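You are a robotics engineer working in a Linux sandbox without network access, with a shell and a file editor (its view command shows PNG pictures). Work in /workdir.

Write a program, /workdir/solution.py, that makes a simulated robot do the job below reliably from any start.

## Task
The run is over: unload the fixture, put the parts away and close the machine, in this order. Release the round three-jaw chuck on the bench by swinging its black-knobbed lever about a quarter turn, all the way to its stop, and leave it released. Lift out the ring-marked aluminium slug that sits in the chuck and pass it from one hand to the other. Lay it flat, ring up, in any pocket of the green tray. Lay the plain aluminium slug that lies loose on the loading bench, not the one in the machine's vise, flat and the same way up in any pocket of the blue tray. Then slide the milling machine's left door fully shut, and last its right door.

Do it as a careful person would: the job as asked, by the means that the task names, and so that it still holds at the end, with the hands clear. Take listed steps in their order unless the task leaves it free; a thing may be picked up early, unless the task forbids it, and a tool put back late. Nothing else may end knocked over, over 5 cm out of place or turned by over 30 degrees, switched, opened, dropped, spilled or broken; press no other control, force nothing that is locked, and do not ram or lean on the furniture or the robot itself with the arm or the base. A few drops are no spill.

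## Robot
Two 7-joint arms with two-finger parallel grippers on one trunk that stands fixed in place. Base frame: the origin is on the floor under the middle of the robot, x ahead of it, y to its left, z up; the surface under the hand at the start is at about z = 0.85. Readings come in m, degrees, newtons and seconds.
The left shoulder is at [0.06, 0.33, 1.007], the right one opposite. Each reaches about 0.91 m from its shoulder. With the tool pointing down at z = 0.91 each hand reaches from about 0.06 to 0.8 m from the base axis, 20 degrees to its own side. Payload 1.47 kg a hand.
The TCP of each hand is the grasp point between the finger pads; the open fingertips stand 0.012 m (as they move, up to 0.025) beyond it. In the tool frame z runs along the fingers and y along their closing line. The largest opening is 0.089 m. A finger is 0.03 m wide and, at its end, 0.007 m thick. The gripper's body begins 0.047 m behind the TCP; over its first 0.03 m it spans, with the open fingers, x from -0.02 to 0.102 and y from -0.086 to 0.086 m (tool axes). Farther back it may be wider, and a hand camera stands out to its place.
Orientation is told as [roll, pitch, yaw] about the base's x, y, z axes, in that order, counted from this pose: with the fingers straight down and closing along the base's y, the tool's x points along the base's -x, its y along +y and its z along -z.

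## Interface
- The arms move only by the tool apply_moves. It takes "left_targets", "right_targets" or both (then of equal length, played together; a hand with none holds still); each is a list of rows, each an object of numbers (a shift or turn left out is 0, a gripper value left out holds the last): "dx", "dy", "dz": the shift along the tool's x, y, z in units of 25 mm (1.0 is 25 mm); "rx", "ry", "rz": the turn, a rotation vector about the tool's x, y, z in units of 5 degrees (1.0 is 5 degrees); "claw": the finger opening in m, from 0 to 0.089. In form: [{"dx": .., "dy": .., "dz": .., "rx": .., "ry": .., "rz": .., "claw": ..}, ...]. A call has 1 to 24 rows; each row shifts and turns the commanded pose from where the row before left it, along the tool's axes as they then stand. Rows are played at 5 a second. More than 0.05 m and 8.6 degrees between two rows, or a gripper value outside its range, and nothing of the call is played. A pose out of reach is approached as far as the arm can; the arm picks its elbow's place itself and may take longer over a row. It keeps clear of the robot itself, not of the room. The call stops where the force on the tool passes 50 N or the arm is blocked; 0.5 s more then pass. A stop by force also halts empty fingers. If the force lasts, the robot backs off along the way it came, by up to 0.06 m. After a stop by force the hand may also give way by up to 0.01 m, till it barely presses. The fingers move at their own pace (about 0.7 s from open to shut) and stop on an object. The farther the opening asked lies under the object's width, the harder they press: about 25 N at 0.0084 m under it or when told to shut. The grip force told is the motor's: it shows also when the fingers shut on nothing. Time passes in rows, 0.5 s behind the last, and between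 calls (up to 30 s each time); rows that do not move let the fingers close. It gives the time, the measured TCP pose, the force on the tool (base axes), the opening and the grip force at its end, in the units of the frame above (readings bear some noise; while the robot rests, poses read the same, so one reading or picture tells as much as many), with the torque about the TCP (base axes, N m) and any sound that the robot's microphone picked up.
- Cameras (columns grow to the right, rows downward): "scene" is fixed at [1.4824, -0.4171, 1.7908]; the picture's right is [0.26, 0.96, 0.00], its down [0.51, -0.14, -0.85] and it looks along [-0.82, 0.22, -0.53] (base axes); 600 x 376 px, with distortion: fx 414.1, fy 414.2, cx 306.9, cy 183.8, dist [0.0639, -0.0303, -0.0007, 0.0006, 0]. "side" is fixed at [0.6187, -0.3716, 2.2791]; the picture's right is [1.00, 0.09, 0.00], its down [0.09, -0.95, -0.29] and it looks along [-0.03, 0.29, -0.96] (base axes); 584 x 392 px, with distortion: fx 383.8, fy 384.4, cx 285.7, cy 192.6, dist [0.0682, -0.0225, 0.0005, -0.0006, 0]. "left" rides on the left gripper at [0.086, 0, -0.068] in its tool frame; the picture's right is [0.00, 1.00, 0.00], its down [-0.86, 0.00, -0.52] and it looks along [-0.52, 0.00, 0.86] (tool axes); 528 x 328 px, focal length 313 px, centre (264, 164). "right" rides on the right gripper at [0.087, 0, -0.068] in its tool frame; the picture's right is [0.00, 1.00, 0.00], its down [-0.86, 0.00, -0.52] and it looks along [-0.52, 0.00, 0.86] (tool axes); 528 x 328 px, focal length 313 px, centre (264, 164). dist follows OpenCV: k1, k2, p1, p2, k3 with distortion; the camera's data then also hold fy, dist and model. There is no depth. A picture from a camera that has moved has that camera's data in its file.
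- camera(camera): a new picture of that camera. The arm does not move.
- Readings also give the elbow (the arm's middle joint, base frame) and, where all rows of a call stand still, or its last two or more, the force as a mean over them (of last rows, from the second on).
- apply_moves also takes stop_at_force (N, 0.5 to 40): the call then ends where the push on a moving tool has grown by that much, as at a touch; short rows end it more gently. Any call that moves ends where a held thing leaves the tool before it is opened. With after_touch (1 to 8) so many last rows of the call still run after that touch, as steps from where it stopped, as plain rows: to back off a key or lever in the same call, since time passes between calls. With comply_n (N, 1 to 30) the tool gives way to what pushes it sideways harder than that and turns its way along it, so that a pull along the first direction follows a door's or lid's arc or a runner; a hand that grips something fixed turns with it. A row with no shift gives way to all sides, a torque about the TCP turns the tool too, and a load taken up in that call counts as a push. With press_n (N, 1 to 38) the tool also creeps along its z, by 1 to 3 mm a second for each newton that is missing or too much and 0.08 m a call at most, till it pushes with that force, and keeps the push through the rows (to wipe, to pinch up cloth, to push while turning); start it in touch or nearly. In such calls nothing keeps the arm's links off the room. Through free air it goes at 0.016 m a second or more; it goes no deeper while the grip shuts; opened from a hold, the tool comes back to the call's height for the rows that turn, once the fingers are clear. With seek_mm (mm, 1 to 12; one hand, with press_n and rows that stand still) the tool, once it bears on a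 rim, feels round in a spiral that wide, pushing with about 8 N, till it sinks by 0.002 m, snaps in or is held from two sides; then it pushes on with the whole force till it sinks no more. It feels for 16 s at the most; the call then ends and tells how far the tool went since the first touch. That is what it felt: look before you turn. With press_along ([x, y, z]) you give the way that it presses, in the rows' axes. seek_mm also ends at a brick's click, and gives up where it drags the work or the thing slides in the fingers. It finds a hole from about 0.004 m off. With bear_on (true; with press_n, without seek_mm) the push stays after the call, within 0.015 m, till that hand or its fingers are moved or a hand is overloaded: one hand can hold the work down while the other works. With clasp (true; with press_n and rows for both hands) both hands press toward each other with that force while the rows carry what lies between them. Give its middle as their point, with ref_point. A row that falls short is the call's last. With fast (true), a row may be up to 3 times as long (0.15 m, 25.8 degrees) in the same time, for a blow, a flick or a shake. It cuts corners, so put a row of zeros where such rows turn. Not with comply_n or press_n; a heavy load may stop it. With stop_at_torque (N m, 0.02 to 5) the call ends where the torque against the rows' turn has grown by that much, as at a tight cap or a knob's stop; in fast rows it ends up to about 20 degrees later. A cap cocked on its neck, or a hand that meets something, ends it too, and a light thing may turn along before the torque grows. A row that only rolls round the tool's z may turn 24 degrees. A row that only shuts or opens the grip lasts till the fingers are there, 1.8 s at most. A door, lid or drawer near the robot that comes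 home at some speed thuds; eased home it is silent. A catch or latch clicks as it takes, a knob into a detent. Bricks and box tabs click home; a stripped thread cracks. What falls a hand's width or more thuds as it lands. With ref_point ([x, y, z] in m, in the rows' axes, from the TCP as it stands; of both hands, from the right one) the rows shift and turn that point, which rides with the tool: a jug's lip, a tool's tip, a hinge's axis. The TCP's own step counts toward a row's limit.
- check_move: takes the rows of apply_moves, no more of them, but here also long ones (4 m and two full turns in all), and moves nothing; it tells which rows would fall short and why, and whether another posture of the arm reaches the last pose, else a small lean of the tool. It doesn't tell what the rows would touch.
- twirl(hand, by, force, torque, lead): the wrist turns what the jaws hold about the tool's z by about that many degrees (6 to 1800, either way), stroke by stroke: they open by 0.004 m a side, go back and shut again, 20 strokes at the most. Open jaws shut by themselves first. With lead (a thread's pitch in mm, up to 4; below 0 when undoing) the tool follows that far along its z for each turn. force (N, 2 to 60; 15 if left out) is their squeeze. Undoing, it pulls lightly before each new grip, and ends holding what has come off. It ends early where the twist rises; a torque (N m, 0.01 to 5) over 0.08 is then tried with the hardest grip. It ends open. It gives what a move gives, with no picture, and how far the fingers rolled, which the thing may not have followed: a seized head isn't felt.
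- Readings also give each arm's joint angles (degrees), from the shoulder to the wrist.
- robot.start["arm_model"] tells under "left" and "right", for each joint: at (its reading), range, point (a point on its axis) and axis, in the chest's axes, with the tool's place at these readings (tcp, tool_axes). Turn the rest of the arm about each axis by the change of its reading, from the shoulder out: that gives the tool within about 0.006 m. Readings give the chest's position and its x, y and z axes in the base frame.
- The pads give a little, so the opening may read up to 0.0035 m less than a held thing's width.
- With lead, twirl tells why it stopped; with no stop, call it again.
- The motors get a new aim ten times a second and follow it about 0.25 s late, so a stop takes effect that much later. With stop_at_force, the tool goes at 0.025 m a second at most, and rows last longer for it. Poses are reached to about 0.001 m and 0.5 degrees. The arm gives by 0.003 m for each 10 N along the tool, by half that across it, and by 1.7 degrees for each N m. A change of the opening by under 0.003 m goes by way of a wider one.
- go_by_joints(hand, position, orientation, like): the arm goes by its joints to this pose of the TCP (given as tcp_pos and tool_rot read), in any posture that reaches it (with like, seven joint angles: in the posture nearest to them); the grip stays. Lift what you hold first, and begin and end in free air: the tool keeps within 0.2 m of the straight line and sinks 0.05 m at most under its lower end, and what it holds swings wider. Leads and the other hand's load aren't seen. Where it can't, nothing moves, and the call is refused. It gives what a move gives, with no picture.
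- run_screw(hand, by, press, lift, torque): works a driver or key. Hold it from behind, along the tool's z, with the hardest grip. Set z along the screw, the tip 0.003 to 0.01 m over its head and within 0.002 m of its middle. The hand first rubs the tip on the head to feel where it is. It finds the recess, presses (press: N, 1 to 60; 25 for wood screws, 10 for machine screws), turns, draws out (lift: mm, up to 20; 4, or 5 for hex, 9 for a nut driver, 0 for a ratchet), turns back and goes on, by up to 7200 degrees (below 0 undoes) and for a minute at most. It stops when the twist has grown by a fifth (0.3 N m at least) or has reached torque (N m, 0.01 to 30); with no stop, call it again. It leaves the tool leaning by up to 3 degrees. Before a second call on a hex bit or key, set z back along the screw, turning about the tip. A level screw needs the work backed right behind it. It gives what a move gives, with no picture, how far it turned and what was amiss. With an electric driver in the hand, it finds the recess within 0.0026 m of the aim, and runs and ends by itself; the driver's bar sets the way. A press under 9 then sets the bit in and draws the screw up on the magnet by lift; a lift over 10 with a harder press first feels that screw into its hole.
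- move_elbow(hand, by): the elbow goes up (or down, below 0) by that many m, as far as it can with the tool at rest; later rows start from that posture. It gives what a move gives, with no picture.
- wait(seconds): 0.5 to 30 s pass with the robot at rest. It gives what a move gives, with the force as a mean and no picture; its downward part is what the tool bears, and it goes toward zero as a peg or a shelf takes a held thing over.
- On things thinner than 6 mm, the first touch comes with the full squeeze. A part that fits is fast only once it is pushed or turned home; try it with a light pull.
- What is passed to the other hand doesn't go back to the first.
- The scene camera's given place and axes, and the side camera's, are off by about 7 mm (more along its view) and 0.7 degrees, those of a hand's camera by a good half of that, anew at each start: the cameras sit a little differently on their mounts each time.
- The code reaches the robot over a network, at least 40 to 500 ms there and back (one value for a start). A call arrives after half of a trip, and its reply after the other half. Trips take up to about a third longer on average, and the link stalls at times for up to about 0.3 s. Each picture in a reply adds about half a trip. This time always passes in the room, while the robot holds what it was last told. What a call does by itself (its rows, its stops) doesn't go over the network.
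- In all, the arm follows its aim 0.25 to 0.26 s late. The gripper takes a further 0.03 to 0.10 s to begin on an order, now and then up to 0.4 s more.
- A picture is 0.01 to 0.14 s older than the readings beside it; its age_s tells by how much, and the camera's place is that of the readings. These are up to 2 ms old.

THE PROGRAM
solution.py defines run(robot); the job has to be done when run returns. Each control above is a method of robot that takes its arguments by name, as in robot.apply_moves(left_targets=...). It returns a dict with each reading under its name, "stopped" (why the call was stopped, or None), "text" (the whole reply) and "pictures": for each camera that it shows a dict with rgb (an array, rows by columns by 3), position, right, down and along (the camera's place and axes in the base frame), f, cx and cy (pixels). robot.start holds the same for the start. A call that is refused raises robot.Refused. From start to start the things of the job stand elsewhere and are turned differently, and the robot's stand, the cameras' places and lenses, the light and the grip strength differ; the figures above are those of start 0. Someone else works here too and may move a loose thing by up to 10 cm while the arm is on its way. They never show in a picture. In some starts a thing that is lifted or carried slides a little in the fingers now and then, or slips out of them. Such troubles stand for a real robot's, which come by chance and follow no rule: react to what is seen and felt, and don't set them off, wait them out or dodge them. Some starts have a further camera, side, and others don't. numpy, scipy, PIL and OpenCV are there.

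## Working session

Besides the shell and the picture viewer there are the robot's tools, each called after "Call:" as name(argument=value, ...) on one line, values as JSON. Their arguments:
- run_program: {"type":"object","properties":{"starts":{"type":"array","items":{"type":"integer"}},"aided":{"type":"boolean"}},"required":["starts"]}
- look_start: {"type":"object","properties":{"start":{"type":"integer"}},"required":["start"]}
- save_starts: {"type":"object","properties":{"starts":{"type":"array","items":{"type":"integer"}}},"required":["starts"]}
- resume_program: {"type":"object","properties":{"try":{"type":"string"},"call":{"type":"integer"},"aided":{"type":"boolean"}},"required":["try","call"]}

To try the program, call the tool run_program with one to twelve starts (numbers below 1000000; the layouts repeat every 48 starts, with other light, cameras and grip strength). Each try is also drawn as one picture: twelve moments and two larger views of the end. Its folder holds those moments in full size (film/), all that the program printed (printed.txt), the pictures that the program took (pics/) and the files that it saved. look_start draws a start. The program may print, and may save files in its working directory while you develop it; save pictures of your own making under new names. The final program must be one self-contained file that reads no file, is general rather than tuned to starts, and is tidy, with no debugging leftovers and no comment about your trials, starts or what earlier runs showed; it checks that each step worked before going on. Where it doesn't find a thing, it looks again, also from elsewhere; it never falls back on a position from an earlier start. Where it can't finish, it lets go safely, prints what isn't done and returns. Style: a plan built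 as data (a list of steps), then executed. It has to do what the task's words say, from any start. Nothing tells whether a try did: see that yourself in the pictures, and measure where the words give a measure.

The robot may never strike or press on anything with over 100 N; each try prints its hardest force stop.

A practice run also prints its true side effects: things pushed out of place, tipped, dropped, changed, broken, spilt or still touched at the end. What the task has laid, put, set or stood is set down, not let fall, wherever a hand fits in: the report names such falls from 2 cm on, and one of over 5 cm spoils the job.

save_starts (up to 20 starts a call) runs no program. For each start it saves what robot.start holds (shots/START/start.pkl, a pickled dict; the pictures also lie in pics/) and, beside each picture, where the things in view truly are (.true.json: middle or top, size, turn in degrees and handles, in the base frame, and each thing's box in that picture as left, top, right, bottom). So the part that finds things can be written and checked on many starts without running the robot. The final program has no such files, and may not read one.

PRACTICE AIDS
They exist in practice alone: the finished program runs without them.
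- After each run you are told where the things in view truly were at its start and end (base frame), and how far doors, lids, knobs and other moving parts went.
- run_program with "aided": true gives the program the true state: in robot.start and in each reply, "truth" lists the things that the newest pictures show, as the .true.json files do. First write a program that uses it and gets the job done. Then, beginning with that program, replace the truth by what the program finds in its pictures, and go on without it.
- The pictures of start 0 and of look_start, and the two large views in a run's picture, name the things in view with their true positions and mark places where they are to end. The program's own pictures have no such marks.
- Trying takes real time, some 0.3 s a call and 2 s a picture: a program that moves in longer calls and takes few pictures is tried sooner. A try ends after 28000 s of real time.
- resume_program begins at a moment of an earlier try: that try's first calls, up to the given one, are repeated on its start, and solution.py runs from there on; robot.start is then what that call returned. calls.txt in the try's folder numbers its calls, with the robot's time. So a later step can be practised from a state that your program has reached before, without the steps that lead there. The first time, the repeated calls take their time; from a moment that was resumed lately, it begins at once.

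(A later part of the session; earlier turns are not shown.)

```bash
cd /workdir && cat src/c_find.py src/d_door.py; cat final.sh build.sh; ls
```

```text
# --------------------------------------------------------------------------- the bench

def spread(values, stencil):
    return cv2.filter2D(values, -1, stencil.astype(np.float32), borderType=cv2.BORDER_CONSTANT)


class Map:
    """A level grid over the bench; rows run along x, columns along y."""

    def __init__(self, middle=(0.54, 0.1), reach=(0.38, 0.75), cell=0.002):
        self.cell = cell
        xs, ys = (m + np.arange(-r, r + cell / 2, cell) for m, r in zip(middle, reach))
        self.places = grid(xs, ys, [0.0]).reshape(len(xs), len(ys), 3)

    def paint(self, view, image, z):
        """An image of a view laid out at height z, and the cells that the view has in sight."""
        pixels = self.cell * view.focal / max(view.origin[2] - z, 0.05)
        if pixels > 1.6:
            image = cv2.GaussianBlur(image, (0, 0), 0.35 * pixels)
        values, seen = view.values(image, self.places + z * Z)
        return values, cv2.erode((seen > 0.99).astype(np.float32), np.ones((3, 3)))

    def offsets(self, reach):
        """The x and y offsets of a square stencil's cells from its middle."""
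        count = int(np.ceil(reach / self.cell))
        return np.mgrid[-count:count + 1, -count:count + 1] * self.cell

    def peaks(self, values, count, spacing):
        """The places and values of the highest peaks."""
        values, found = values.copy(), []
        for _ in range(count):
            cell = np.unravel_index(values.argmax(), values.shape)
            found.append((self.places[cell], values[cell]))
            values[apart(self.places, self.places[cell]) < spacing] = -np.inf
        return found

    def shapes(self, views, z, outline, normals, inside):
        """For each cell, how well the views show a shape of bare metal about it at height z (1 at best).
        Stencils give its edges, the azimuths across them in radians, and its inside."""
        outline, votes, sight = outline / outline.sum(), 0, 0
        for view in views:
            rgb, seen = self.paint(view, view.rgb, z)
            gy, gx = slopes(rgb.mean(2)).transpose(2, 0, 1)
            weight = seen / (gx ** 2 + gy ** 2 + 9)
            edges = (spread((gx ** 2 - gy ** 2) * weight, outline * np.cos(2 * normals))
                     + spread(2 * gx * gy * weight, outline * np.sin(2 * normals)))
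            votes = votes + edges * spread(np.float32(uncoloured(rgb)), inside / inside.sum())
            sight = sight + spread(seen, outline)
        return votes / np.maximum(sight, 0.8)

    def discs(self, views, z, radius):
        """Votes for a level disc."""
        dx, dy = self.offsets(radius + 2 * self.cell)
        rim = np.maximum(1 - np.abs(np.hypot(dx, dy) - radius) / self.cell, 0)
        return self.shapes(views, z, rim, np.arctan2(dy, dx), np.hypot(dx, dy) < 0.8 * radius)

    def rollers(self, views, floor, yaw):
        """Votes for a slug on its side at this floor height: two rims, and streaks on the wall between them."""
        offsets = self.offsets(0.035)
        along, across = (np.abs(np.tensordot(heading(angle)[:2], offsets, 1)) for angle in (yaw, yaw + 90))
        rims = (np.abs(along - SLUG_HEIGHT / 2) < 0.002) & (across < 0.8 * SLUG_RADIUS)
        wall = (along < 0.4 * SLUG_HEIGHT) & (across < SLUG_RADIUS)
        return self.shapes(views, floor + 1.7 * SLUG_RADIUS, rims / rims.sum() + wall / wall.sum(),
                           np.radians(yaw + 90 * wall), wall)


class Room(Map):
    """Where the bench is bare, by the latest view that shows each place."""

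    def __init__(self):
        super().__init__()
        self.bare = np.zeros(self.places.shape[:2], np.uint8)
        self.extent = np.float32(self.bare)

    def update(self, view):
        rgb, seen = self.paint(view, view.rgb, BENCH + 0.01)
        smooth = np.linalg.norm(slopes(rgb.mean(2)), axis=2) < 8
        self.bare[seen > 0] = cv2.medianBlur(np.uint8(smooth & uncoloured(rgb)), 3)[seen > 0]
        self.extent = cv2.distanceTransform(self.bare, cv2.DIST_L2, 5) * self.cell

    def lack(self, points, need):
        """By how much the bare bench round each point falls short of this radius."""
        cells = (points - self.places[0, 0])[..., 1::-1] / self.cell + 0.5
        return np.maximum(need - sample(self.extent, cells), 0)


# --------------------------------------------------------------------------- slugs

Slug = namedtuple("Slug", "middle axis clarity merit")
SMOOTH_RADII = (0.004, 0.008, 0.019, 0.022, 0.024)  # on a slug's face, clear of its ring and its rim


def slug_outline(middle, axis, margin=0.002):
    """Points round both rims of a slug."""
    rim = (SLUG_RADIUS + margin) * spokes(axis, 20)[0]
    return middle + np.vstack([rim + side * (SLUG_HEIGHT / 2 + margin) * axis for side in (-1, 1)])


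def slug_clarity(views, middle, axis):
    """The share of a slug's outline that the views show as an edge. It counts less where the face
    is not smooth or, on a slug that stands on its side, where the wall is not streaked lengthwise."""
    outwards, along = spokes(axis, 40)
    line = middle + np.linspace(-0.01, 0.01, 7)[:, None, None] * axis
    outline, surface, standing = np.zeros(2), np.zeros(2), abs(axis[2]) < 0.5
    for view in views:
        eye = view.origin - middle
        up, facing = np.sign(eye @ axis) * axis, (outwards @ eye - SLUG_RADIUS) / np.linalg.norm(eye)
        face, wall = middle + SLUG_HEIGHT / 2 * up, facing > 0.1
        outline += view.edged(face + (SLUG_RADIUS - SLUG_CHAMFER) * outwards, outwards, along)
        if wall.any():
            far_rim = face - (SLUG_HEIGHT - SLUG_CHAMFER) * up + SLUG_RADIUS * outwards
            flanks = outwards[(facing > 0) & (np.minimum(np.roll(facing, 1), np.roll(facing, -1)) <= 0)]
            outline += view.edged(far_rim[wall], outwards[wall], along[wall])
            outline += facing.max() * view.edged(line + SLUG_RADIUS * flanks, flanks, axis).sum(1)
        if not standing:
            slope, seen = view.values(view.slopes, face + np.multiply.outer(SMOOTH_RADII, outwards))
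            surface += tally(np.linalg.norm(slope, axis=-1) < 6, seen).sum(1)
        elif wall.any():
            surface += view.edged(line + SLUG_RADIUS * outwards[wall], along[wall], axis).sum(1)
    usual = 0.5 if standing else 0.75
    return max(outline[0], 0) / max(outline[1], 32) * np.clip(surface[0] / max(usual * surface[1], 1), 0, 1)


def outline_fit(views, middles, axes):
    """How well a slug in each of these poses follows the views' edges, by the rim of the face
    towards the camera and by the two ends of the wall where that is in sight."""
    axes = np.broadcast_to(axes, middles.shape)
    outwards, along = spokes(axes, 40)
    total, sight = 0, 0
    for view in views:
        eye = view.origin - middles
        up = (np.sign((eye * axes).sum(1))[:, None] * axes)[:, None]
        facing = ((eye[:, None] * outwards).sum(2) - SLUG_RADIUS) / np.linalg.norm(eye, axis=1, keepdims=True)
        facing, wall = np.clip(facing / 0.15, 0, 1), SLUG_HEIGHT / 2 - SLUG_CHAMFER
        edge, seen = view.edges(middles[:, None] + SLUG_HEIGHT / 2 * up + (SLUG_RADIUS - SLUG_CHAMFER) * outwards,
                                outwards, along)
        total, sight = total + (edge * seen).sum(1), sight + seen.sum(1)
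        for height, weight in ((wall, 0.5), (-wall, 1.0)):
            edge, seen = view.edges(middles[:, None] + height * up + SLUG_RADIUS * outwards, outwards, along)
            total = total + weight * ((edge - 0.3) * seen * facing).sum(1)
    return total / np.maximum(sight, 32)


def fit_slug(views, middle, axis, shift, depth, lean):
    """The slug near a pose that best follows the views' edges. Its upper face may be shifted across
    and along the last view's line of sight, and it may lean by so many degrees."""
    sight = unit(middle - views[-1].origin)
    shifts, leans = np.vstack([spokes(sight, 4)[0][:2], sight]), spokes(axis, 4)[0][:2]

    def poses(rows):
        axes = unit(axis + np.tan(np.radians(rows[:, 3:])) @ leans)
        return middle + rows[:, :3] @ shifts + (axis - axes) * SLUG_HEIGHT / 2, axes

    def score(rows):
        middles, axes = poses(rows)
        lowest = middles[:, 2] - SLUG_HEIGHT / 2 * np.abs(axes[:, 2]) - SLUG_RADIUS * np.hypot(*axes[:, :2].T)
        return outline_fit(views, middles, axes) - 50 * np.maximum(BENCH - 0.001 - lowest, 0)

    step = 0.0015 if lean else 0.001
    row, fit = best_fit(score, np.zeros(5), (shift, shift, depth, lean, lean), (step, step, 0.003, 6, 6))
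    (middle,), (axis,) = poses(row[None])
    clarity = slug_clarity(views, middle, axis)
    return Slug(middle, axis, clarity, np.sqrt(max(fit, 0)) * clarity)


def find_roller(views, area, wanted, floor):
    """The clearest slug that stands on its side in the wanted cells of an area, at this floor height."""
    peaks = [(*area.peaks(area.rollers(views, floor, yaw) * wanted, 1, 0)[0], yaw) for yaw in range(0, 180, 15)]
    slugs = []
    for place, _, yaw in sorted(peaks, key=lambda peak: -peak[1])[:4]:
        row, _ = best_fit(lambda rows: outline_fit(views, rows[:, :3], heading(rows[:, 3])),
                          (*place[:2], floor + SLUG_RADIUS, yaw), (0.008, 0.008, 0, 12), (0.001, 0.001, 1, 4))
        slugs.append(fit_slug(views, row[:3], heading(row[3]), 0, 0, 0))
    return max(slugs, key=lambda slug: slug.merit)


def find_slug(views, area, wanted, guesses=()):
    """The clearest slug in the wanted cells of an area; it may lie flat or raised, lean or stand on its side."""
    flats = [fit_slug(views, at_height(place, top - SLUG_HEIGHT / 2), Z, 0.004, 0.009, 0)
             for top in (BENCH + SLUG_HEIGHT + 0.003, BENCH + 0.055, CHUCK_PLATE + SLUG_HEIGHT)
             for place, _ in area.peaks(area.discs(views, top, SLUG_RADIUS - 0.001) * wanted, 3, 0.02)]
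    flats.sort(key=lambda slug: -slug.merit)
    if flats[0].clarity > 0.9:
        return flats[0]
    leaning = max((fit_slug(views, slug.middle, Z, 0.0015, 0.003, 30) for slug in flats[:4]),
                  key=lambda slug: slug.merit)
    others = [fit_slug(views, slug.middle, slug.axis, 0.0015, 0.012, 12) for slug in (leaning, *guesses)]
    others += [find_roller(views, area, wanted, floor) for floor in (BENCH, CHUCK_PLATE)]
    others = [slug for slug in others if slug.axis[2] < np.cos(np.radians(6))]
    return max(flats[0], *others, key=lambda slug: slug.merit * (1.06 if slug is flats[0] else 1))


def slug_near(views, place, guesses=()):
    """The slug close to a place, as the last of the views shows it."""
    area = Map(place[:2], (0.06, 0.06))
    slug = find_slug(views, area, apart(area.places, place) < 0.025, guesses)
    return fit_slug(views[-1:], slug.middle, slug.axis, 0.003, 0, 0)


def fit_held_slug(view, offset, swivel):
    """The slug between a hand's fingers: its middle in the tool frame, how far it has
    swivelled about the closing line, and how clearly it shows."""
    def poses(rows):
        angles = np.radians(rows[:, 3:])
        return rows[:, :3] @ view.tool.T + view.tcp, (np.cos(angles) * Z + np.sin(angles) * X) @ view.tool.T

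    row, clarity = best_fit(lambda rows: outline_fit([view], *poses(rows)), np.append(offset, swivel),
                            (0.009, 0, 0.012, 20), (0.001, 0.001, 0.001, 4))
    return row[:3], row[3], clarity


def ring_clarity(view, slug):
    """How clearly a view shows a ring on the face that the slug's axis points out of (1 at best)."""
    outwards, along = spokes(slug.axis, 32)
    face = slug.middle + slug.axis * SLUG_HEIGHT / 2
    shifts = around(np.zeros(2), (0.005, 0.005), (0.0005, 0.0005)) @ outwards[[0, 8]]
    return max(view.edged(face + shifts[:, None] + radius * outwards, outwards, along)[0].max() / len(outwards)
               for radius in RING_RADIUS + np.arange(-0.0015, 0.002, 0.0005))


# --------------------------------------------------------------------------- chuck

Chuck = namedtuple("Chuck", "middle jaw clarity")


def darkness(views, points):
    """Mean darkness (0 to 1) over the last but one axis of the points."""
    total, sight = 0, 0
    for view in views:
        grey, seen = view.values(view.grey, points)
        total = total + (np.clip((100 - grey) / 50, 0, 1) * seen).sum(-1)
        sight = sight + seen.sum(-1)
    return total / np.maximum(sight, points.shape[-2] / 2)


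def find_chuck(views):
    """The chuck, known by a dark foot under the rims of its plate and of the slug."""
    bench = Map()
    rims = (bench.discs(views, CHUCK_PLATE, CHUCK_PLATE_RADIUS)
            + bench.discs(views, CHUCK_PLATE + SLUG_HEIGHT, SLUG_RADIUS - SLUG_CHAMFER))
    foot = 0.074 * heading(np.arange(0, 360, 10)) + (BENCH + 0.015) * Z
    place, clarity = max(((place, (votes + darkness(views, place + foot)) / 3)
                          for place, votes in bench.peaks(rims, 6, 0.03)), key=lambda pair: pair[1])
    middle, _ = best_fit(lambda rows: outline_fit(views, rows, Z), at_height(place, CHUCK_PLATE + SLUG_HEIGHT / 2),
                         (0.004, 0.004, 0), (0.001, 0.001, 1))
    return Chuck(middle, find_jaw(views, middle), clarity)


def find_jaw(views, middle):
    """The azimuth of one of the chuck's three jaws."""
    angles = np.arange(0, 120)
    bars = heading(angles[:, None, None] + np.array([0, 120, 240])[:, None]) * np.linspace(0.04, 0.058, 6)[:, None]
    dark = darkness(views, at_height(middle, CHUCK_PLATE + 0.012) + bars.reshape(len(angles), -1, 3))
    return np.degrees(np.angle((dark - dark.mean()) @ np.exp(3j * np.radians(angles)))) / 3


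def find_knob(view, chuck):
    """The middle of the lever's knob, and how much darker it is than what surrounds it."""
    places = around(at_height(chuck.middle, KNOB_MIDDLE), (0.16, 0.16, 0), (0.002, 0.002, 1))
    places = places[np.abs(apart(places, chuck.middle) - 0.13) < 0.03]
    outwards, _ = spokes(unit(places - view.origin), 16)
    inner, outer = (darkness([view], places[:, None] + share * KNOB_RADIUS * outwards) for share in (0.8, 1.7))
    contrast = (inner - outer) * view.values(view.grey, places)[1]
    core = (contrast >= 0.85 * contrast.max()) & (apart(places, places[contrast.argmax()]) < KNOB_RADIUS)
    return places[core].mean(0), contrast.max()


# --------------------------------------------------------------------------- trays

Tray = namedtuple("Tray", "middle yaw clarity")


def tint(view, colour):
    """How surely each pixel has a tray's colour (0 to 1)."""
    hue, saturation, value = cv2.cvtColor(view.rgb, cv2.COLOR_RGB2HSV).transpose(2, 0, 1)
    low, high = TRAY_HUES[colour]
    return (np.clip((saturation - 0.13) / 0.16, 0, 1) * np.clip((value - 15) / 15, 0, 1)
            * ((hue > low) & (hue < high))).astype(np.float32)


def tray_points(rows, local):
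    """Points given in a tray's own axes, for trays given as rows of x, y and yaw."""
    local = np.asarray(local, float)
    u, v = heading(rows[..., 2:3]), heading(rows[..., 2:3] + 90)
    return (rows * (1, 1, 0))[..., None, :] + local[:, :1] * u + local[:, 1:2] * v + local[:, 2:] * Z


def tray_border(margin=0.0):
    """Points round a tray's outline in its own axes, with outward and lengthwise directions."""
    rows = []
    for (out, along), (depth, length) in (((X, Y), TRAY_HALF), ((Y, X), TRAY_HALF[::-1])):
        for side, place in itertools.product((-1, 1), np.arange(-length + 0.008, length - 0.006, 0.006)):
            rows.append((side * (depth + margin) * out + place * along, side * out, along))
    return np.array(rows).transpose(1, 0, 2)


def fit_tray(views, colour, middle, yaw):
    """The tray near a pose whose outline best follows the colour's edge. Its clarity is the
    share of its inside or of its surround that has the colour it should in the last view."""
    tints = [tint(view, colour) for view in views]
    fields = [slopes(image) for image in tints]
    border, outwards, along = tray_border()

    def score(rows):
        points = tray_points(rows, border)
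        out, run = (tray_points(rows * (0, 0, 1), local) for local in (outwards, along))
        total = 0
        for view, field in zip(views, fields):
            facing = ((view.origin - points) * out).sum(-1, keepdims=True) > 0
            across, _, seen = view.crossing(points + np.where(facing, BENCH + 0.001, TRAY_RIM - 0.001) * Z,
                                            out, run, field)
            total = total + (np.maximum(-across, 0) * seen).sum(1)
        return total

    row, _ = best_fit(score, at_height(middle, yaw), (0.006, 0.006, 4), (0.001, 0.001, 1))
    inside = grid(*[np.linspace(0.005 - half, half - 0.005, 25) for half in TRAY_HALF], [TRAY_RIM])
    shares = []
    for local, wanted in ((inside, 1), (tray_border(0.02)[0] + TRAY_RIM * Z, 0)):
        value, seen = views[-1].values(tints[-1], tray_points(row, local))
        shares.append((np.abs(value - wanted) < 0.5) @ seen / max(seen.sum(), 0.1 * len(local)))
    return Tray(row * (1, 1, 0), row[2], min(shares))


def find_tray(views, colour):
    """The tray of this colour, wherever the views show it."""
    bench = Map(cell=0.004)
    evidence = 0
    for view in views:
        values, seen = bench.paint(view, tint(view, colour), TRAY_RIM - 0.005)
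        evidence = evidence + (2 * values - 1) * seen
    evidence = np.clip(evidence, -1, 1).astype(np.float32)
    dx, dy = bench.offsets(np.linalg.norm(TRAY_HALF) + 0.015)
    options = []
    for yaw in range(0, 180, 3):
        cos, sin, _ = heading(yaw)
        beyond = np.maximum(np.abs(dx * cos + dy * sin) - TRAY_HALF[0], np.abs(dy * cos - dx * sin) - TRAY_HALF[1])
        votes = spread(evidence, np.where(beyond < 0, 1, np.where(beyond < 0.012, -0.3, 0)))
        options.append((*bench.peaks(votes, 1, 0)[0], yaw))
    middle, _, yaw = max(options, key=lambda option: option[1])
    return fit_tray(views, colour, middle, yaw)


def pockets(tray):
    """The middles of a tray's pocket floors."""
    return tray_points(at_height(tray.middle, tray.yaw), [(u, v, TRAY_FLOOR) for u, v in POCKETS])


# --------------------------------------------------------------------------- door handles

def handle_clarity(views, places):
    """How well views from one height show an upright chrome bar before a black stile at each
    place. Such a bar mirrors the room in bands that lie alike in all of the views."""
    line = places[:, None] * (1, 1, 0) + np.linspace(HANDLE_GRIP - 0.02, HANDLE_GRIP + 0.17, 24)[:, None] * Z
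    looks, bands = [], []
    for view in views:
        aside = np.cross(Z, places - view.origin)[:, None]
        aside *= HANDLE_RADIUS / np.linalg.norm(aside, axis=2, keepdims=True)
        sides = np.array([-aside, aside])
        rims = np.sqrt(np.abs(view.crossing(line + 0.95 * sides, sides, Z)[0])).mean((0, 2)) / 4
        backing = darkness([view], line + 1.5 * sides).max(0)
        shine = 1 - darkness([view], line + 0.5 * sides).max(0)
        looks.append((0.3 + rims) * (0.15 + backing) * shine)
        colours = np.mean([view.values(view.rgb, line + share * sides)[0] for share in (0.25, 0.45, 0.65)], 0)
        bands.append(colours - colours.mean(2, keepdims=True))
    shared = np.mean([(a * b).mean((2, 3)) for a, b in itertools.combinations(bands, 2)], 0)
    agreement = shared / (np.mean([(band ** 2).mean((2, 3)) for band in bands], 0) + 150)
    return np.mean(looks, 0) * np.maximum(agreement.min(0), 0)


def find_handle(views, near, reach):
    """The place of a door handle within this reach of a place, and how clearly it shows."""
    return best_fit(lambda rows: handle_clarity(views, rows), at_height(near, HANDLE_GRIP),
                    (*reach, 0), (0.005, 0.002, 1))
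#!/bin/sh
cd /workdir; cat src/*.py | grep -vE '^\s*note\(' > solution.py; python -m py_compile solution.py
#!/bin/sh
cd /workdir; cat src/*.py dev/hook.py > solution.py; python -m py_compile solution.py
__pycache__
build.sh
build_inj.sh
ctx.sh
dev
final.sh
inj.sh
log.txt
pics
runs
short.sh
shots
solution.py
src
src_old
src_v2
src_v3
start0
tools.py
v
```

Call:
run_program(starts=[80,82,83,87])

```text
start 80: the program ran to its end; ended at 417 s after 204 calls; force stops 0; side effects: none; picture: runs/022_start80/film.png
truly, at the start (base frame, m): chuck lever middle [0.539, 0.301, 0.896], turned to 90.3 degrees (shut 0.0, open 100.0); ring-marked aluminium slug middle [0.64, 0.36, 0.918], turned -90.0 degrees; done tray top [0.326, -0.233, 0.855], turned 4.0 degrees; round aluminium slug middle [0.466, 0.527, 0.865], turned -148.0 degrees; raw tray top [0.352, 0.112, 0.855], turned 159.0 degrees; left sliding door middle [0.969, 0.541, 1.372], slid to 0.353 (shut 0.0, open 0.353); right sliding door middle [0.969, -0.577, 1.372], slid to 0.353 (shut 0.0, open 0.353)
truly, at the end (base frame, m): chuck lever middle [0.582, 0.461, 0.896], turned to -0.0 degrees (shut 0.0, open 100.0); ring-marked aluminium slug middle [0.396, -0.189, 0.87], turned -83.0 degrees; done tray top [0.326, -0.233, 0.855], turned 4.0 degrees; round aluminium slug middle [0.295, 0.173, 0.87], turned 151.0 degrees; raw tray top [0.352, 0.112, 0.855], turned 159.0 degrees; left sliding door middle [0.969, 0.188, 1.372], slid to -0.0 (shut 0.0, open 0.353); right sliding door middle [0.969, -0.224, 1.372], slid to -0.0 (shut 0.0, open 0.353); green parts tray middle [0.326, -0.233, 0.859], turned 4.0 degrees; inspection stamp middle [0.525, -0.25, 0.885], turned -85.0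 degrees; right chuck jaw middle [0.614, 0.315, 0.911], slid to -0.0 (shut 0.0, open 0.01); ink pad middle [0.525, -0.36, 0.856], turned -93.0 degrees; left chuck jaw middle [0.614, 0.405, 0.911], slid to -0.0 (shut 0.0, open 0.01); blue parts tray middle [0.352, 0.112, 0.859], turned 159.0 degrees; chip brush middle [0.61, -0.33, 0.858], turned 88.0 degrees; oilstone middle [0.555, 0.15, 0.862], turned -15.0 degrees; rear chuck jaw middle [0.692, 0.36, 0.911], slid to -0.0 (shut 0.0, open 0.01)
truly, parts that move: chuck lever turns from 0 (shut) to 100 (open) degrees: 90.3 at the start, -0 to 90.3 on the way, -0 at the end; left sliding door slides from 0 (shut) to 353 (open) mm: 353 at the start, -0 to 353 on the way, -0 at the end; right sliding door slides from 0 (shut) to 353 (open) mm: 353 at the start, -0 to 353 on the way, -0 at the end; right chuck jaw slides from 0 (shut) to 10 (open) mm: 7.9 at the start, -0 to 7.9 on the way, -0 at the end; left chuck jaw slides from 0 (shut) to 10 (open) mm: 7.9 at the start, -0 to 7.9 on the way, -0 at the end; rear chuck jaw slides from 0 (shut) to 10 (open) mm: 7.9 at the start, -0 to 7.9 on the way, -0 at the end; gauge plunger knob slides from 0 (shut) to 15 (open) mm: -0 at the start, -0 to -0 on the way, -0 at the end; tool drawer slides from 0 (shut) to 380 (open) mm: 0 at the start, 0 to 0 on the way, 0 at the end
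Trying again: the left hand did not get hold of the plain slug.
The job is done.

start 82: the program ran to its end; ended at 393 s after 185 calls; force stops 0; side effects: none; picture: runs/022_start82/film.png
truly, at the start (base frame, m): chuck lever middle [0.539, 0.301, 0.896], turned to 90.3 degrees (shut 0.0, open 100.0); ring-marked aluminium slug middle [0.64, 0.36, 0.918], turned -90.0 degrees; done tray top [0.295, -0.385, 0.855], turned 89.0 degrees; round aluminium slug middle [0.485, 0.496, 0.865], turned 86.0 degrees; raw tray top [0.312, 0.113, 0.855], turned -176.0 degrees; left sliding door middle [0.969, 0.541, 1.372], slid to 0.353 (shut 0.0, open 0.353); right sliding door middle [0.969, -0.577, 1.372], slid to 0.353 (shut 0.0, open 0.353)
truly, at the end (base frame, m): chuck lever middle [0.582, 0.461, 0.896], turned to -0.0 degrees (shut 0.0, open 100.0); ring-marked aluminium slug middle [0.335, -0.311, 0.87], turned -105.0 degrees; done tray top [0.295, -0.385, 0.855], turned 89.0 degrees; round aluminium slug middle [0.383, 0.157, 0.87], turned 37.0 degrees; raw tray top [0.312, 0.113, 0.855], turned -176.0 degrees; left sliding door middle [0.969, 0.188, 1.372], slid to 0.0 (shut 0.0, open 0.353); right sliding door middle [0.969, -0.224, 1.372], slid to 0.0 (shut 0.0, open 0.353); green parts tray middle [0.295, -0.385, 0.859], turned 89.0 degrees; inspection stamp middle [0.525, -0.25, 0.885], turned -85.0 degrees; right chuck jaw middle [0.614, 0.315, 0.911], slid to -0.0 (shut 0.0, open 0.01); ink pad middle [0.525, -0.36, 0.856], turned -93.0 degrees; left chuck jaw middle [0.614, 0.405, 0.911], slid to -0.0 (shut 0.0, open 0.01); blue parts tray middle [0.312, 0.113, 0.859], turned -176.0 degrees; chip brush middle [0.61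, -0.33, 0.858], turned 88.0 degrees; oilstone middle [0.555, 0.15, 0.862], turned -15.0 degrees; rear chuck jaw middle [0.692, 0.36, 0.911], slid to -0.0 (shut 0.0, open 0.01)
truly, parts that move: chuck lever turns from 0 (shut) to 100 (open) degrees: 90.3 at the start, -0 to 90.3 on the way, -0 at the end; left sliding door slides from 0 (shut) to 353 (open) mm: 353 at the start, -0 to 353 on the way, 0 at the end; right sliding door slides from 0 (shut) to 353 (open) mm: 353 at the start, -0 to 353 on the way, 0 at the end; right chuck jaw slides from 0 (shut) to 10 (open) mm: 7.9 at the start, -0 to 7.9 on the way, -0 at the end; left chuck jaw slides from 0 (shut) to 10 (open) mm: 7.9 at the start, -0 to 7.9 on the way, -0 at the end; rear chuck jaw slides from 0 (shut) to 10 (open) mm: 7.9 at the start, -0 to 7.9 on the way, -0 at the end; gauge plunger knob slides from 0 (shut) to 15 (open) mm: -0 at the start, -0 to -0 on the way, -0 at the end; air valve lever turns from 0 (shut) to 90 (open) degrees: 90 at the start, 90 to 90 on the way, 90 at the end
The job is done.

start 83: the program ran to its end; ended at 365 s after 188 calls; force stops 0; side effects: none; picture: runs/022_start83/film.png
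truly, at the start (base frame, m): chuck lever middle [0.539, 0.301, 0.896], turned to 90.3 degrees (shut 0.0, open 100.0); ring-marked aluminium slug middle [0.64, 0.36, 0.918], turned -90.0 degrees; done tray top [0.318, -0.275, 0.855], turned -64.0 degrees; round aluminium slug middle [0.278, 0.265, 0.865], turned 17.0 degrees; raw tray top [0.347, 0.053, 0.855], turned -39.0 degrees; left sliding door middle [0.969, 0.541, 1.372], slid to 0.353 (shut 0.0, open 0.353); right sliding door middle [0.969, -0.577, 1.372], slid to 0.353 (shut 0.0, open 0.353)
truly, at the end (base frame, m): chuck lever middle [0.582, 0.461, 0.896], turned to -0.0 degrees (shut 0.0, open 100.0); ring-marked aluminium slug middle [0.353, -0.258, 0.87], turned -93.0 degrees; done tray top [0.318, -0.275, 0.855], turned -64.0 degrees; round aluminium slug middle [0.315, 0.128, 0.87], turned -6.0 degrees; raw tray top [0.347, 0.053, 0.855], turned -39.0 degrees; left sliding door middle [0.969, 0.188, 1.372], slid to -0.0 (shut 0.0, open 0.353); right sliding door middle [0.969, -0.224, 1.372], slid to -0.0 (shut 0.0, open 0.353); green parts tray middle [0.318, -0.275, 0.859], turned -64.0 degrees; inspection stamp middle [0.525, -0.25, 0.885], turned -85.0 degrees; right chuck jaw middle [0.614, 0.315, 0.911], slid to -0.0 (shut 0.0, open 0.01); ink pad middle [0.525, -0.36, 0.856], turned -93.0 degrees; left chuck jaw middle [0.614, 0.405, 0.911], slid to -0.0 (shut 0.0, open 0.01); chip brush middle [0.61, -0.33, 0.858], turned 88.0 degrees; oilstone middle [0.555, 0.15, 0.862], turned -15.0 degrees; rear chuck jaw middle [0.692, 0.36, 0.911], slid to -0.0 (shut 0.0, open 0.01)
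truly, parts that move: chuck lever turns from 0 (shut) to 100 (open) degrees: 90.3 at the start, -0 to 90.3 on the way, -0 at the end; left sliding door slides from 0 (shut) to 353 (open) mm: 353 at the start, -0 to 353 on the way, -0 at the end; right sliding door slides from 0 (shut) to 353 (open) mm: 353 at the start, -0 to 353 on the way, -0 at the end; right chuck jaw slides from 0 (shut) to 10 (open) mm: 7.9 at the start, -0 to 7.9 on the way, -0 at the end; left chuck jaw slides from 0 (shut) to 10 (open) mm: 7.9 at the start, -0 to 7.9 on the way, -0 at the end; rear chuck jaw slides from 0 (shut) to 10 (open) mm: 7.9 at the start, -0 to 7.9 on the way, -0 at the end; gauge plunger knob slides from 0 (shut) to 15 (open) mm: -0 at the start, -0 to -0 on the way, -0 at the end; air valve lever turns from 0 (shut) to 90 (open) degrees: 90 at the start, 90 to 90 on the way, 90 at the end
The job is done.

start 87: the program ran to its end; ended at 469 s after 221 calls; force stops 0; side effects: none; picture: runs/022_start87/film.png
truly, at the start (base frame, m): chuck lever middle [0.539, 0.401, 0.896], turned to 90.3 degrees (shut 0.0, open 100.0); ring-marked aluminium slug middle [0.64, 0.46, 0.918], turned -90.0 degrees; done tray top [0.347, -0.291, 0.855], turned -48.0 degrees; round aluminium slug middle [0.415, 0.601, 0.865], turned 155.0 degrees; raw tray top [0.308, 0.091, 0.855], turned -179.0 degrees; left sliding door middle [0.969, 0.641, 1.372], slid to 0.353 (shut 0.0, open 0.353); right sliding door middle [0.969, -0.476, 1.372], slid to 0.353 (shut 0.0, open 0.353); green parts tray middle [0.347, -0.291, 0.859], turned -48.0 degrees; ink pad middle [0.525, -0.26, 0.856], turned -93.0 degrees; inspection stamp middle [0.525, -0.15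, 0.885], turned -85.0 degrees
truly, at the end (base frame, m): chuck lever middle [0.582, 0.561, 0.896], turned to -0.0 degrees (shut 0.0, open 100.0); ring-marked aluminium slug middle [0.326, -0.212, 0.87], turned -115.0 degrees; done tray top [0.347, -0.291, 0.855], turned -48.0 degrees; round aluminium slug middle [0.38, 0.129, 0.87], turned 57.0 degrees; raw tray top [0.308, 0.091, 0.855], turned -179.0 degrees; left sliding door middle [0.969, 0.288, 1.372], slid to 0.0 (shut 0.0, open 0.353); right sliding door middle [0.969, -0.123, 1.372], slid to -0.0 (shut 0.0, open 0.353); green parts tray middle [0.347, -0.291, 0.859], turned -48.0 degrees; right chuck jaw middle [0.614, 0.415, 0.911], slid to -0.0 (shut 0.0, open 0.01); ink pad middle [0.525, -0.26, 0.856], turned -93.0 degrees; oilstone middle [0.555, 0.25, 0.862], turned -15.0 degrees; inspection stamp middle [0.525, -0.15, 0.885], turned -85.0 degrees; left chuck jaw middle [0.614, 0.505, 0.911], slid to -0.0 (shut 0.0, open 0.01); blue parts tray middle [0.308, 0.091, 0.859], turned -179.0 degrees
truly, parts that move: chuck lever turns from 0 (shut) to 100 (open) degrees: 90.3 at the start, -0 to 90.3 on the way, -0 at the end; left sliding door slides from 0 (shut) to 353 (open) mm: 353 at the start, -0 to 353 on the way, 0 at the end; right sliding door slides from 0 (shut) to 353 (open) mm: 353 at the start, -0 to 353 on the way, -0 at the end; right chuck jaw slides from 0 (shut) to 10 (open) mm: 7.9 at the start, -0 to 7.9 on the way, -0 at the end; left chuck jaw slides from 0 (shut) to 10 (open) mm: 7.9 at the start, -0 to 7.9 on the way, -0 at the end; rear chuck jaw slides from 0 (shut) to 10 (open) mm: 7.9 at the start, -0 to 7.9 on the way, -0 at the end; gauge plunger knob slides from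 0 (shut) to 15 (open) mm: -0 at the start, -0 to -0 on the way, -0 at the end; tool drawer slides from 0 (shut) to 380 (open) mm: 0 at the start, 0 to 0 on the way, 0 at the end
Trying again: the ring-marked slug left the left hand.
Trying again: the left hand did not get hold of the plain slug.
The job is done.
```

```bash
cd /workdir && ls runs | tail -6 && ls runs/022_start80 runs/022_start80/film && cat runs/022_start87/printed.txt && md5sum solution.py
```

```text
021_start29
021_start31
022_start80
022_start82
022_start83
022_start87
runs/022_start80:
calls.txt
film
film.png
pics
printed.txt
solution.py

runs/022_start80/film:
00_0s.png
01_47s.png
02_72s.png
03_99s.png
04_120s.png
05_143s.png
06_174s.png
07_207s.png
08_245s.png
09_309s.png
10_366s.png
11_417s.png
Trying again: the ring-marked slug left the left hand.
Trying again: the left hand did not get hold of the plain slug.
The job is done.
a4efb1a520a67bf2206704b9295adb43  solution.py
```

View /workdir/runs/022_start87/film.png

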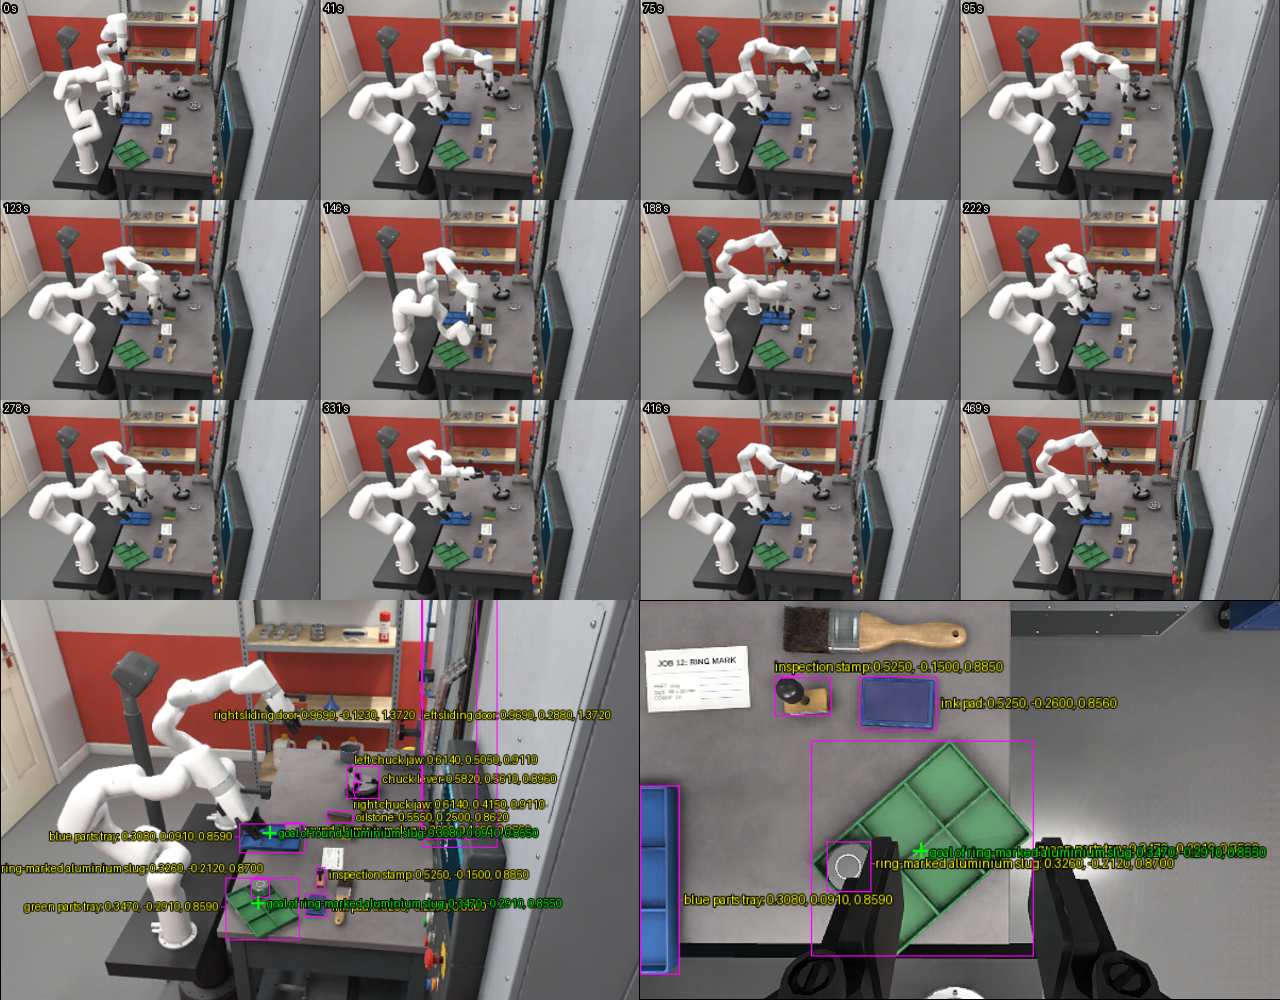

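```bash
cd /workdir && ls runs/022_start87/pics | grep png | tr '\n' ' '; echo; cut -c1-150 runs/022_start87/calls.txt | sed -n '125,165p'
```

```text
000_left.png 000_right.png 000_scene.png 000_side.png 001_left.png 002_right.png 004_left.png 007_right.png 010_left.png 012_left.png 024_left.png 031_left.png 034_left.png 036_left.png 044_left.png 056_left.png 058_left.png 061_left.png 063_left.png 071_left.png 077_left.png 098_right.png 100_right.png 102_right.png 109_right.png 112_right.png 114_right.png 117_right.png 122_right.png 128_left.png 131_left.png 133_left.png 145_left.png 148_left.png 150_left.png 157_left.png 162_left.png 164_left.png 167_left.png 171_left.png 176_left.png 178_left.png 180_left.png 184_left.png 186_left.png 188_left.png 196_right.png 198_right.png 200_right.png 204_right.png 206_right.png 208_right.png 
125 263.0 s go_by_joints
126 267.4 s apply_moves
127 269.2 s apply_moves
128 270.8 s apply_moves
129 272.4 s apply_moves
130 272.7 s camera
131 275.0 s go_by_joints
132 276.3 s go_by_joints
133 278.1 s go_by_joints
134 278.4 s camera
135 281.1 s apply_moves
136 281.4 s camera
137 282.9 s apply_moves
138 285.3 s apply_moves
139 285.5 s camera
140 287.1 s apply_moves
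141 290.2 s apply_moves
142 291.3 s apply_moves
143 291.6 s camera
144 297.1 s apply_moves
145 298.7 s go_by_joints
146 301.4 s apply_moves
147 301.7 s camera
148 303.7 s apply_moves
149 303.9 s camera
150 307.1 s apply_moves
151 307.3 s camera
152 310.8 s apply_moves
153 313.0 s apply_moves
154 313.2 s camera
155 315.9 s apply_moves
156 316.1 s camera
157 318.0 s apply_moves
158 318.3 s camera
159 321.8 s apply_moves
160 326.8 s go_by_joints
161 331.0 s go_by_joints
162 333.5 s go_by_joints
163 335.7 s go_by_joints
164 339.1 s apply_moves
165 339.3 s camera
```

```bash
cd /workdir && ls runs/022_start80/pics | grep png | tr '\n' ' '; echo; cut -c1-150 runs/022_start80/calls.txt | sed -n '105,145p'; cat dev/t16.py
```

```text
000_left.png 000_right.png 000_scene.png 000_side.png 001_left.png 002_right.png 004_left.png 008_right.png 011_left.png 013_left.png 025_left.png 032_left.png 035_left.png 037_left.png 045_left.png 054_left.png 075_right.png 079_right.png 081_right.png 088_right.png 092_right.png 094_right.png 097_right.png 102_right.png 108_left.png 110_left.png 112_left.png 124_left.png 126_left.png 129_left.png 131_left.png 138_left.png 141_left.png 143_left.png 147_left.png 151_left.png 156_left.png 158_left.png 160_left.png 163_left.png 165_left.png 167_left.png 176_right.png 178_right.png 180_right.png 183_right.png 185_right.png 187_right.png 
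105 218.9 s go_by_joints
106 219.1 s camera
107 221.3 s go_by_joints
108 221.7 s camera
109 226.8 s go_by_joints
110 231.1 s apply_moves
111 232.9 s apply_moves
112 234.3 s apply_moves
113 235.8 s apply_moves
114 235.9 s camera
115 237.6 s go_by_joints
116 239.1 s go_by_joints
117 239.3 s camera
118 241.1 s apply_moves
119 241.3 s camera
120 242.7 s apply_moves
121 245.0 s apply_moves
122 245.1 s camera
123 246.5 s apply_moves
124 249.6 s apply_moves
125 250.7 s apply_moves
126 250.8 s camera
127 256.0 s apply_moves
128 257.8 s go_by_joints
129 260.4 s apply_moves
130 260.6 s camera
131 262.4 s apply_moves
132 262.6 s camera
133 265.0 s apply_moves
134 265.2 s camera
135 268.1 s apply_moves
136 270.0 s apply_moves
137 270.2 s camera
138 271.9 s apply_moves
139 272.1 s camera
140 273.9 s apply_moves
141 274.0 s camera
142 276.9 s apply_moves
143 281.0 s go_by_joints
144 285.9 s go_by_joints
145 287.6 s go_by_joints
from dev.lib import *
ims=[]
for arg in sys.argv[1:]:
    run,ids=arg.split(':'); D=run_data('runs/'+run)
    for i in map(int,ids.split(',')):
        d=D[i]; v=V(d); c=min((np.array(d['known'][n]['centre']) for n in (RING,PLAIN)),key=lambda c:np.linalg.norm(v.project(c)-v.centre)); u=v.project(c)
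        im=cv2.copyMakeBorder(draw(v),200,200,200,200,cv2.BORDER_CONSTANT)
        x,y=int(u[0])+200,int(u[1])+200; r=int(313*0.06/np.linalg.norm(c-v.origin))
        ims.append(cv2.resize(im[y-r:y+r,x-r:x+r],(300,300),interpolation=cv2.INTER_CUBIC))
while len(ims)%4: ims.append(ims[0]*0)
cv2.imwrite('v/a.png',np.vstack([np.hstack(ims[i:i+4]) for i in range(0,len(ims),4)]))
```

```bash
cd /workdir && python - <<'E'
import cv2,numpy as np
rows=[]
for r,ids in (('022_start87',(131,133,145,148)),('022_start80',(110,112,124,126))):
    rows.append(np.hstack([cv2.resize(cv2.imread(f'runs/{r}/pics/{i:03d}_left.png'),(396,246)) for i in ids]))
cv2.imwrite('v/a.png',np.vstack(rows))
E
```

```text
(no output)
```

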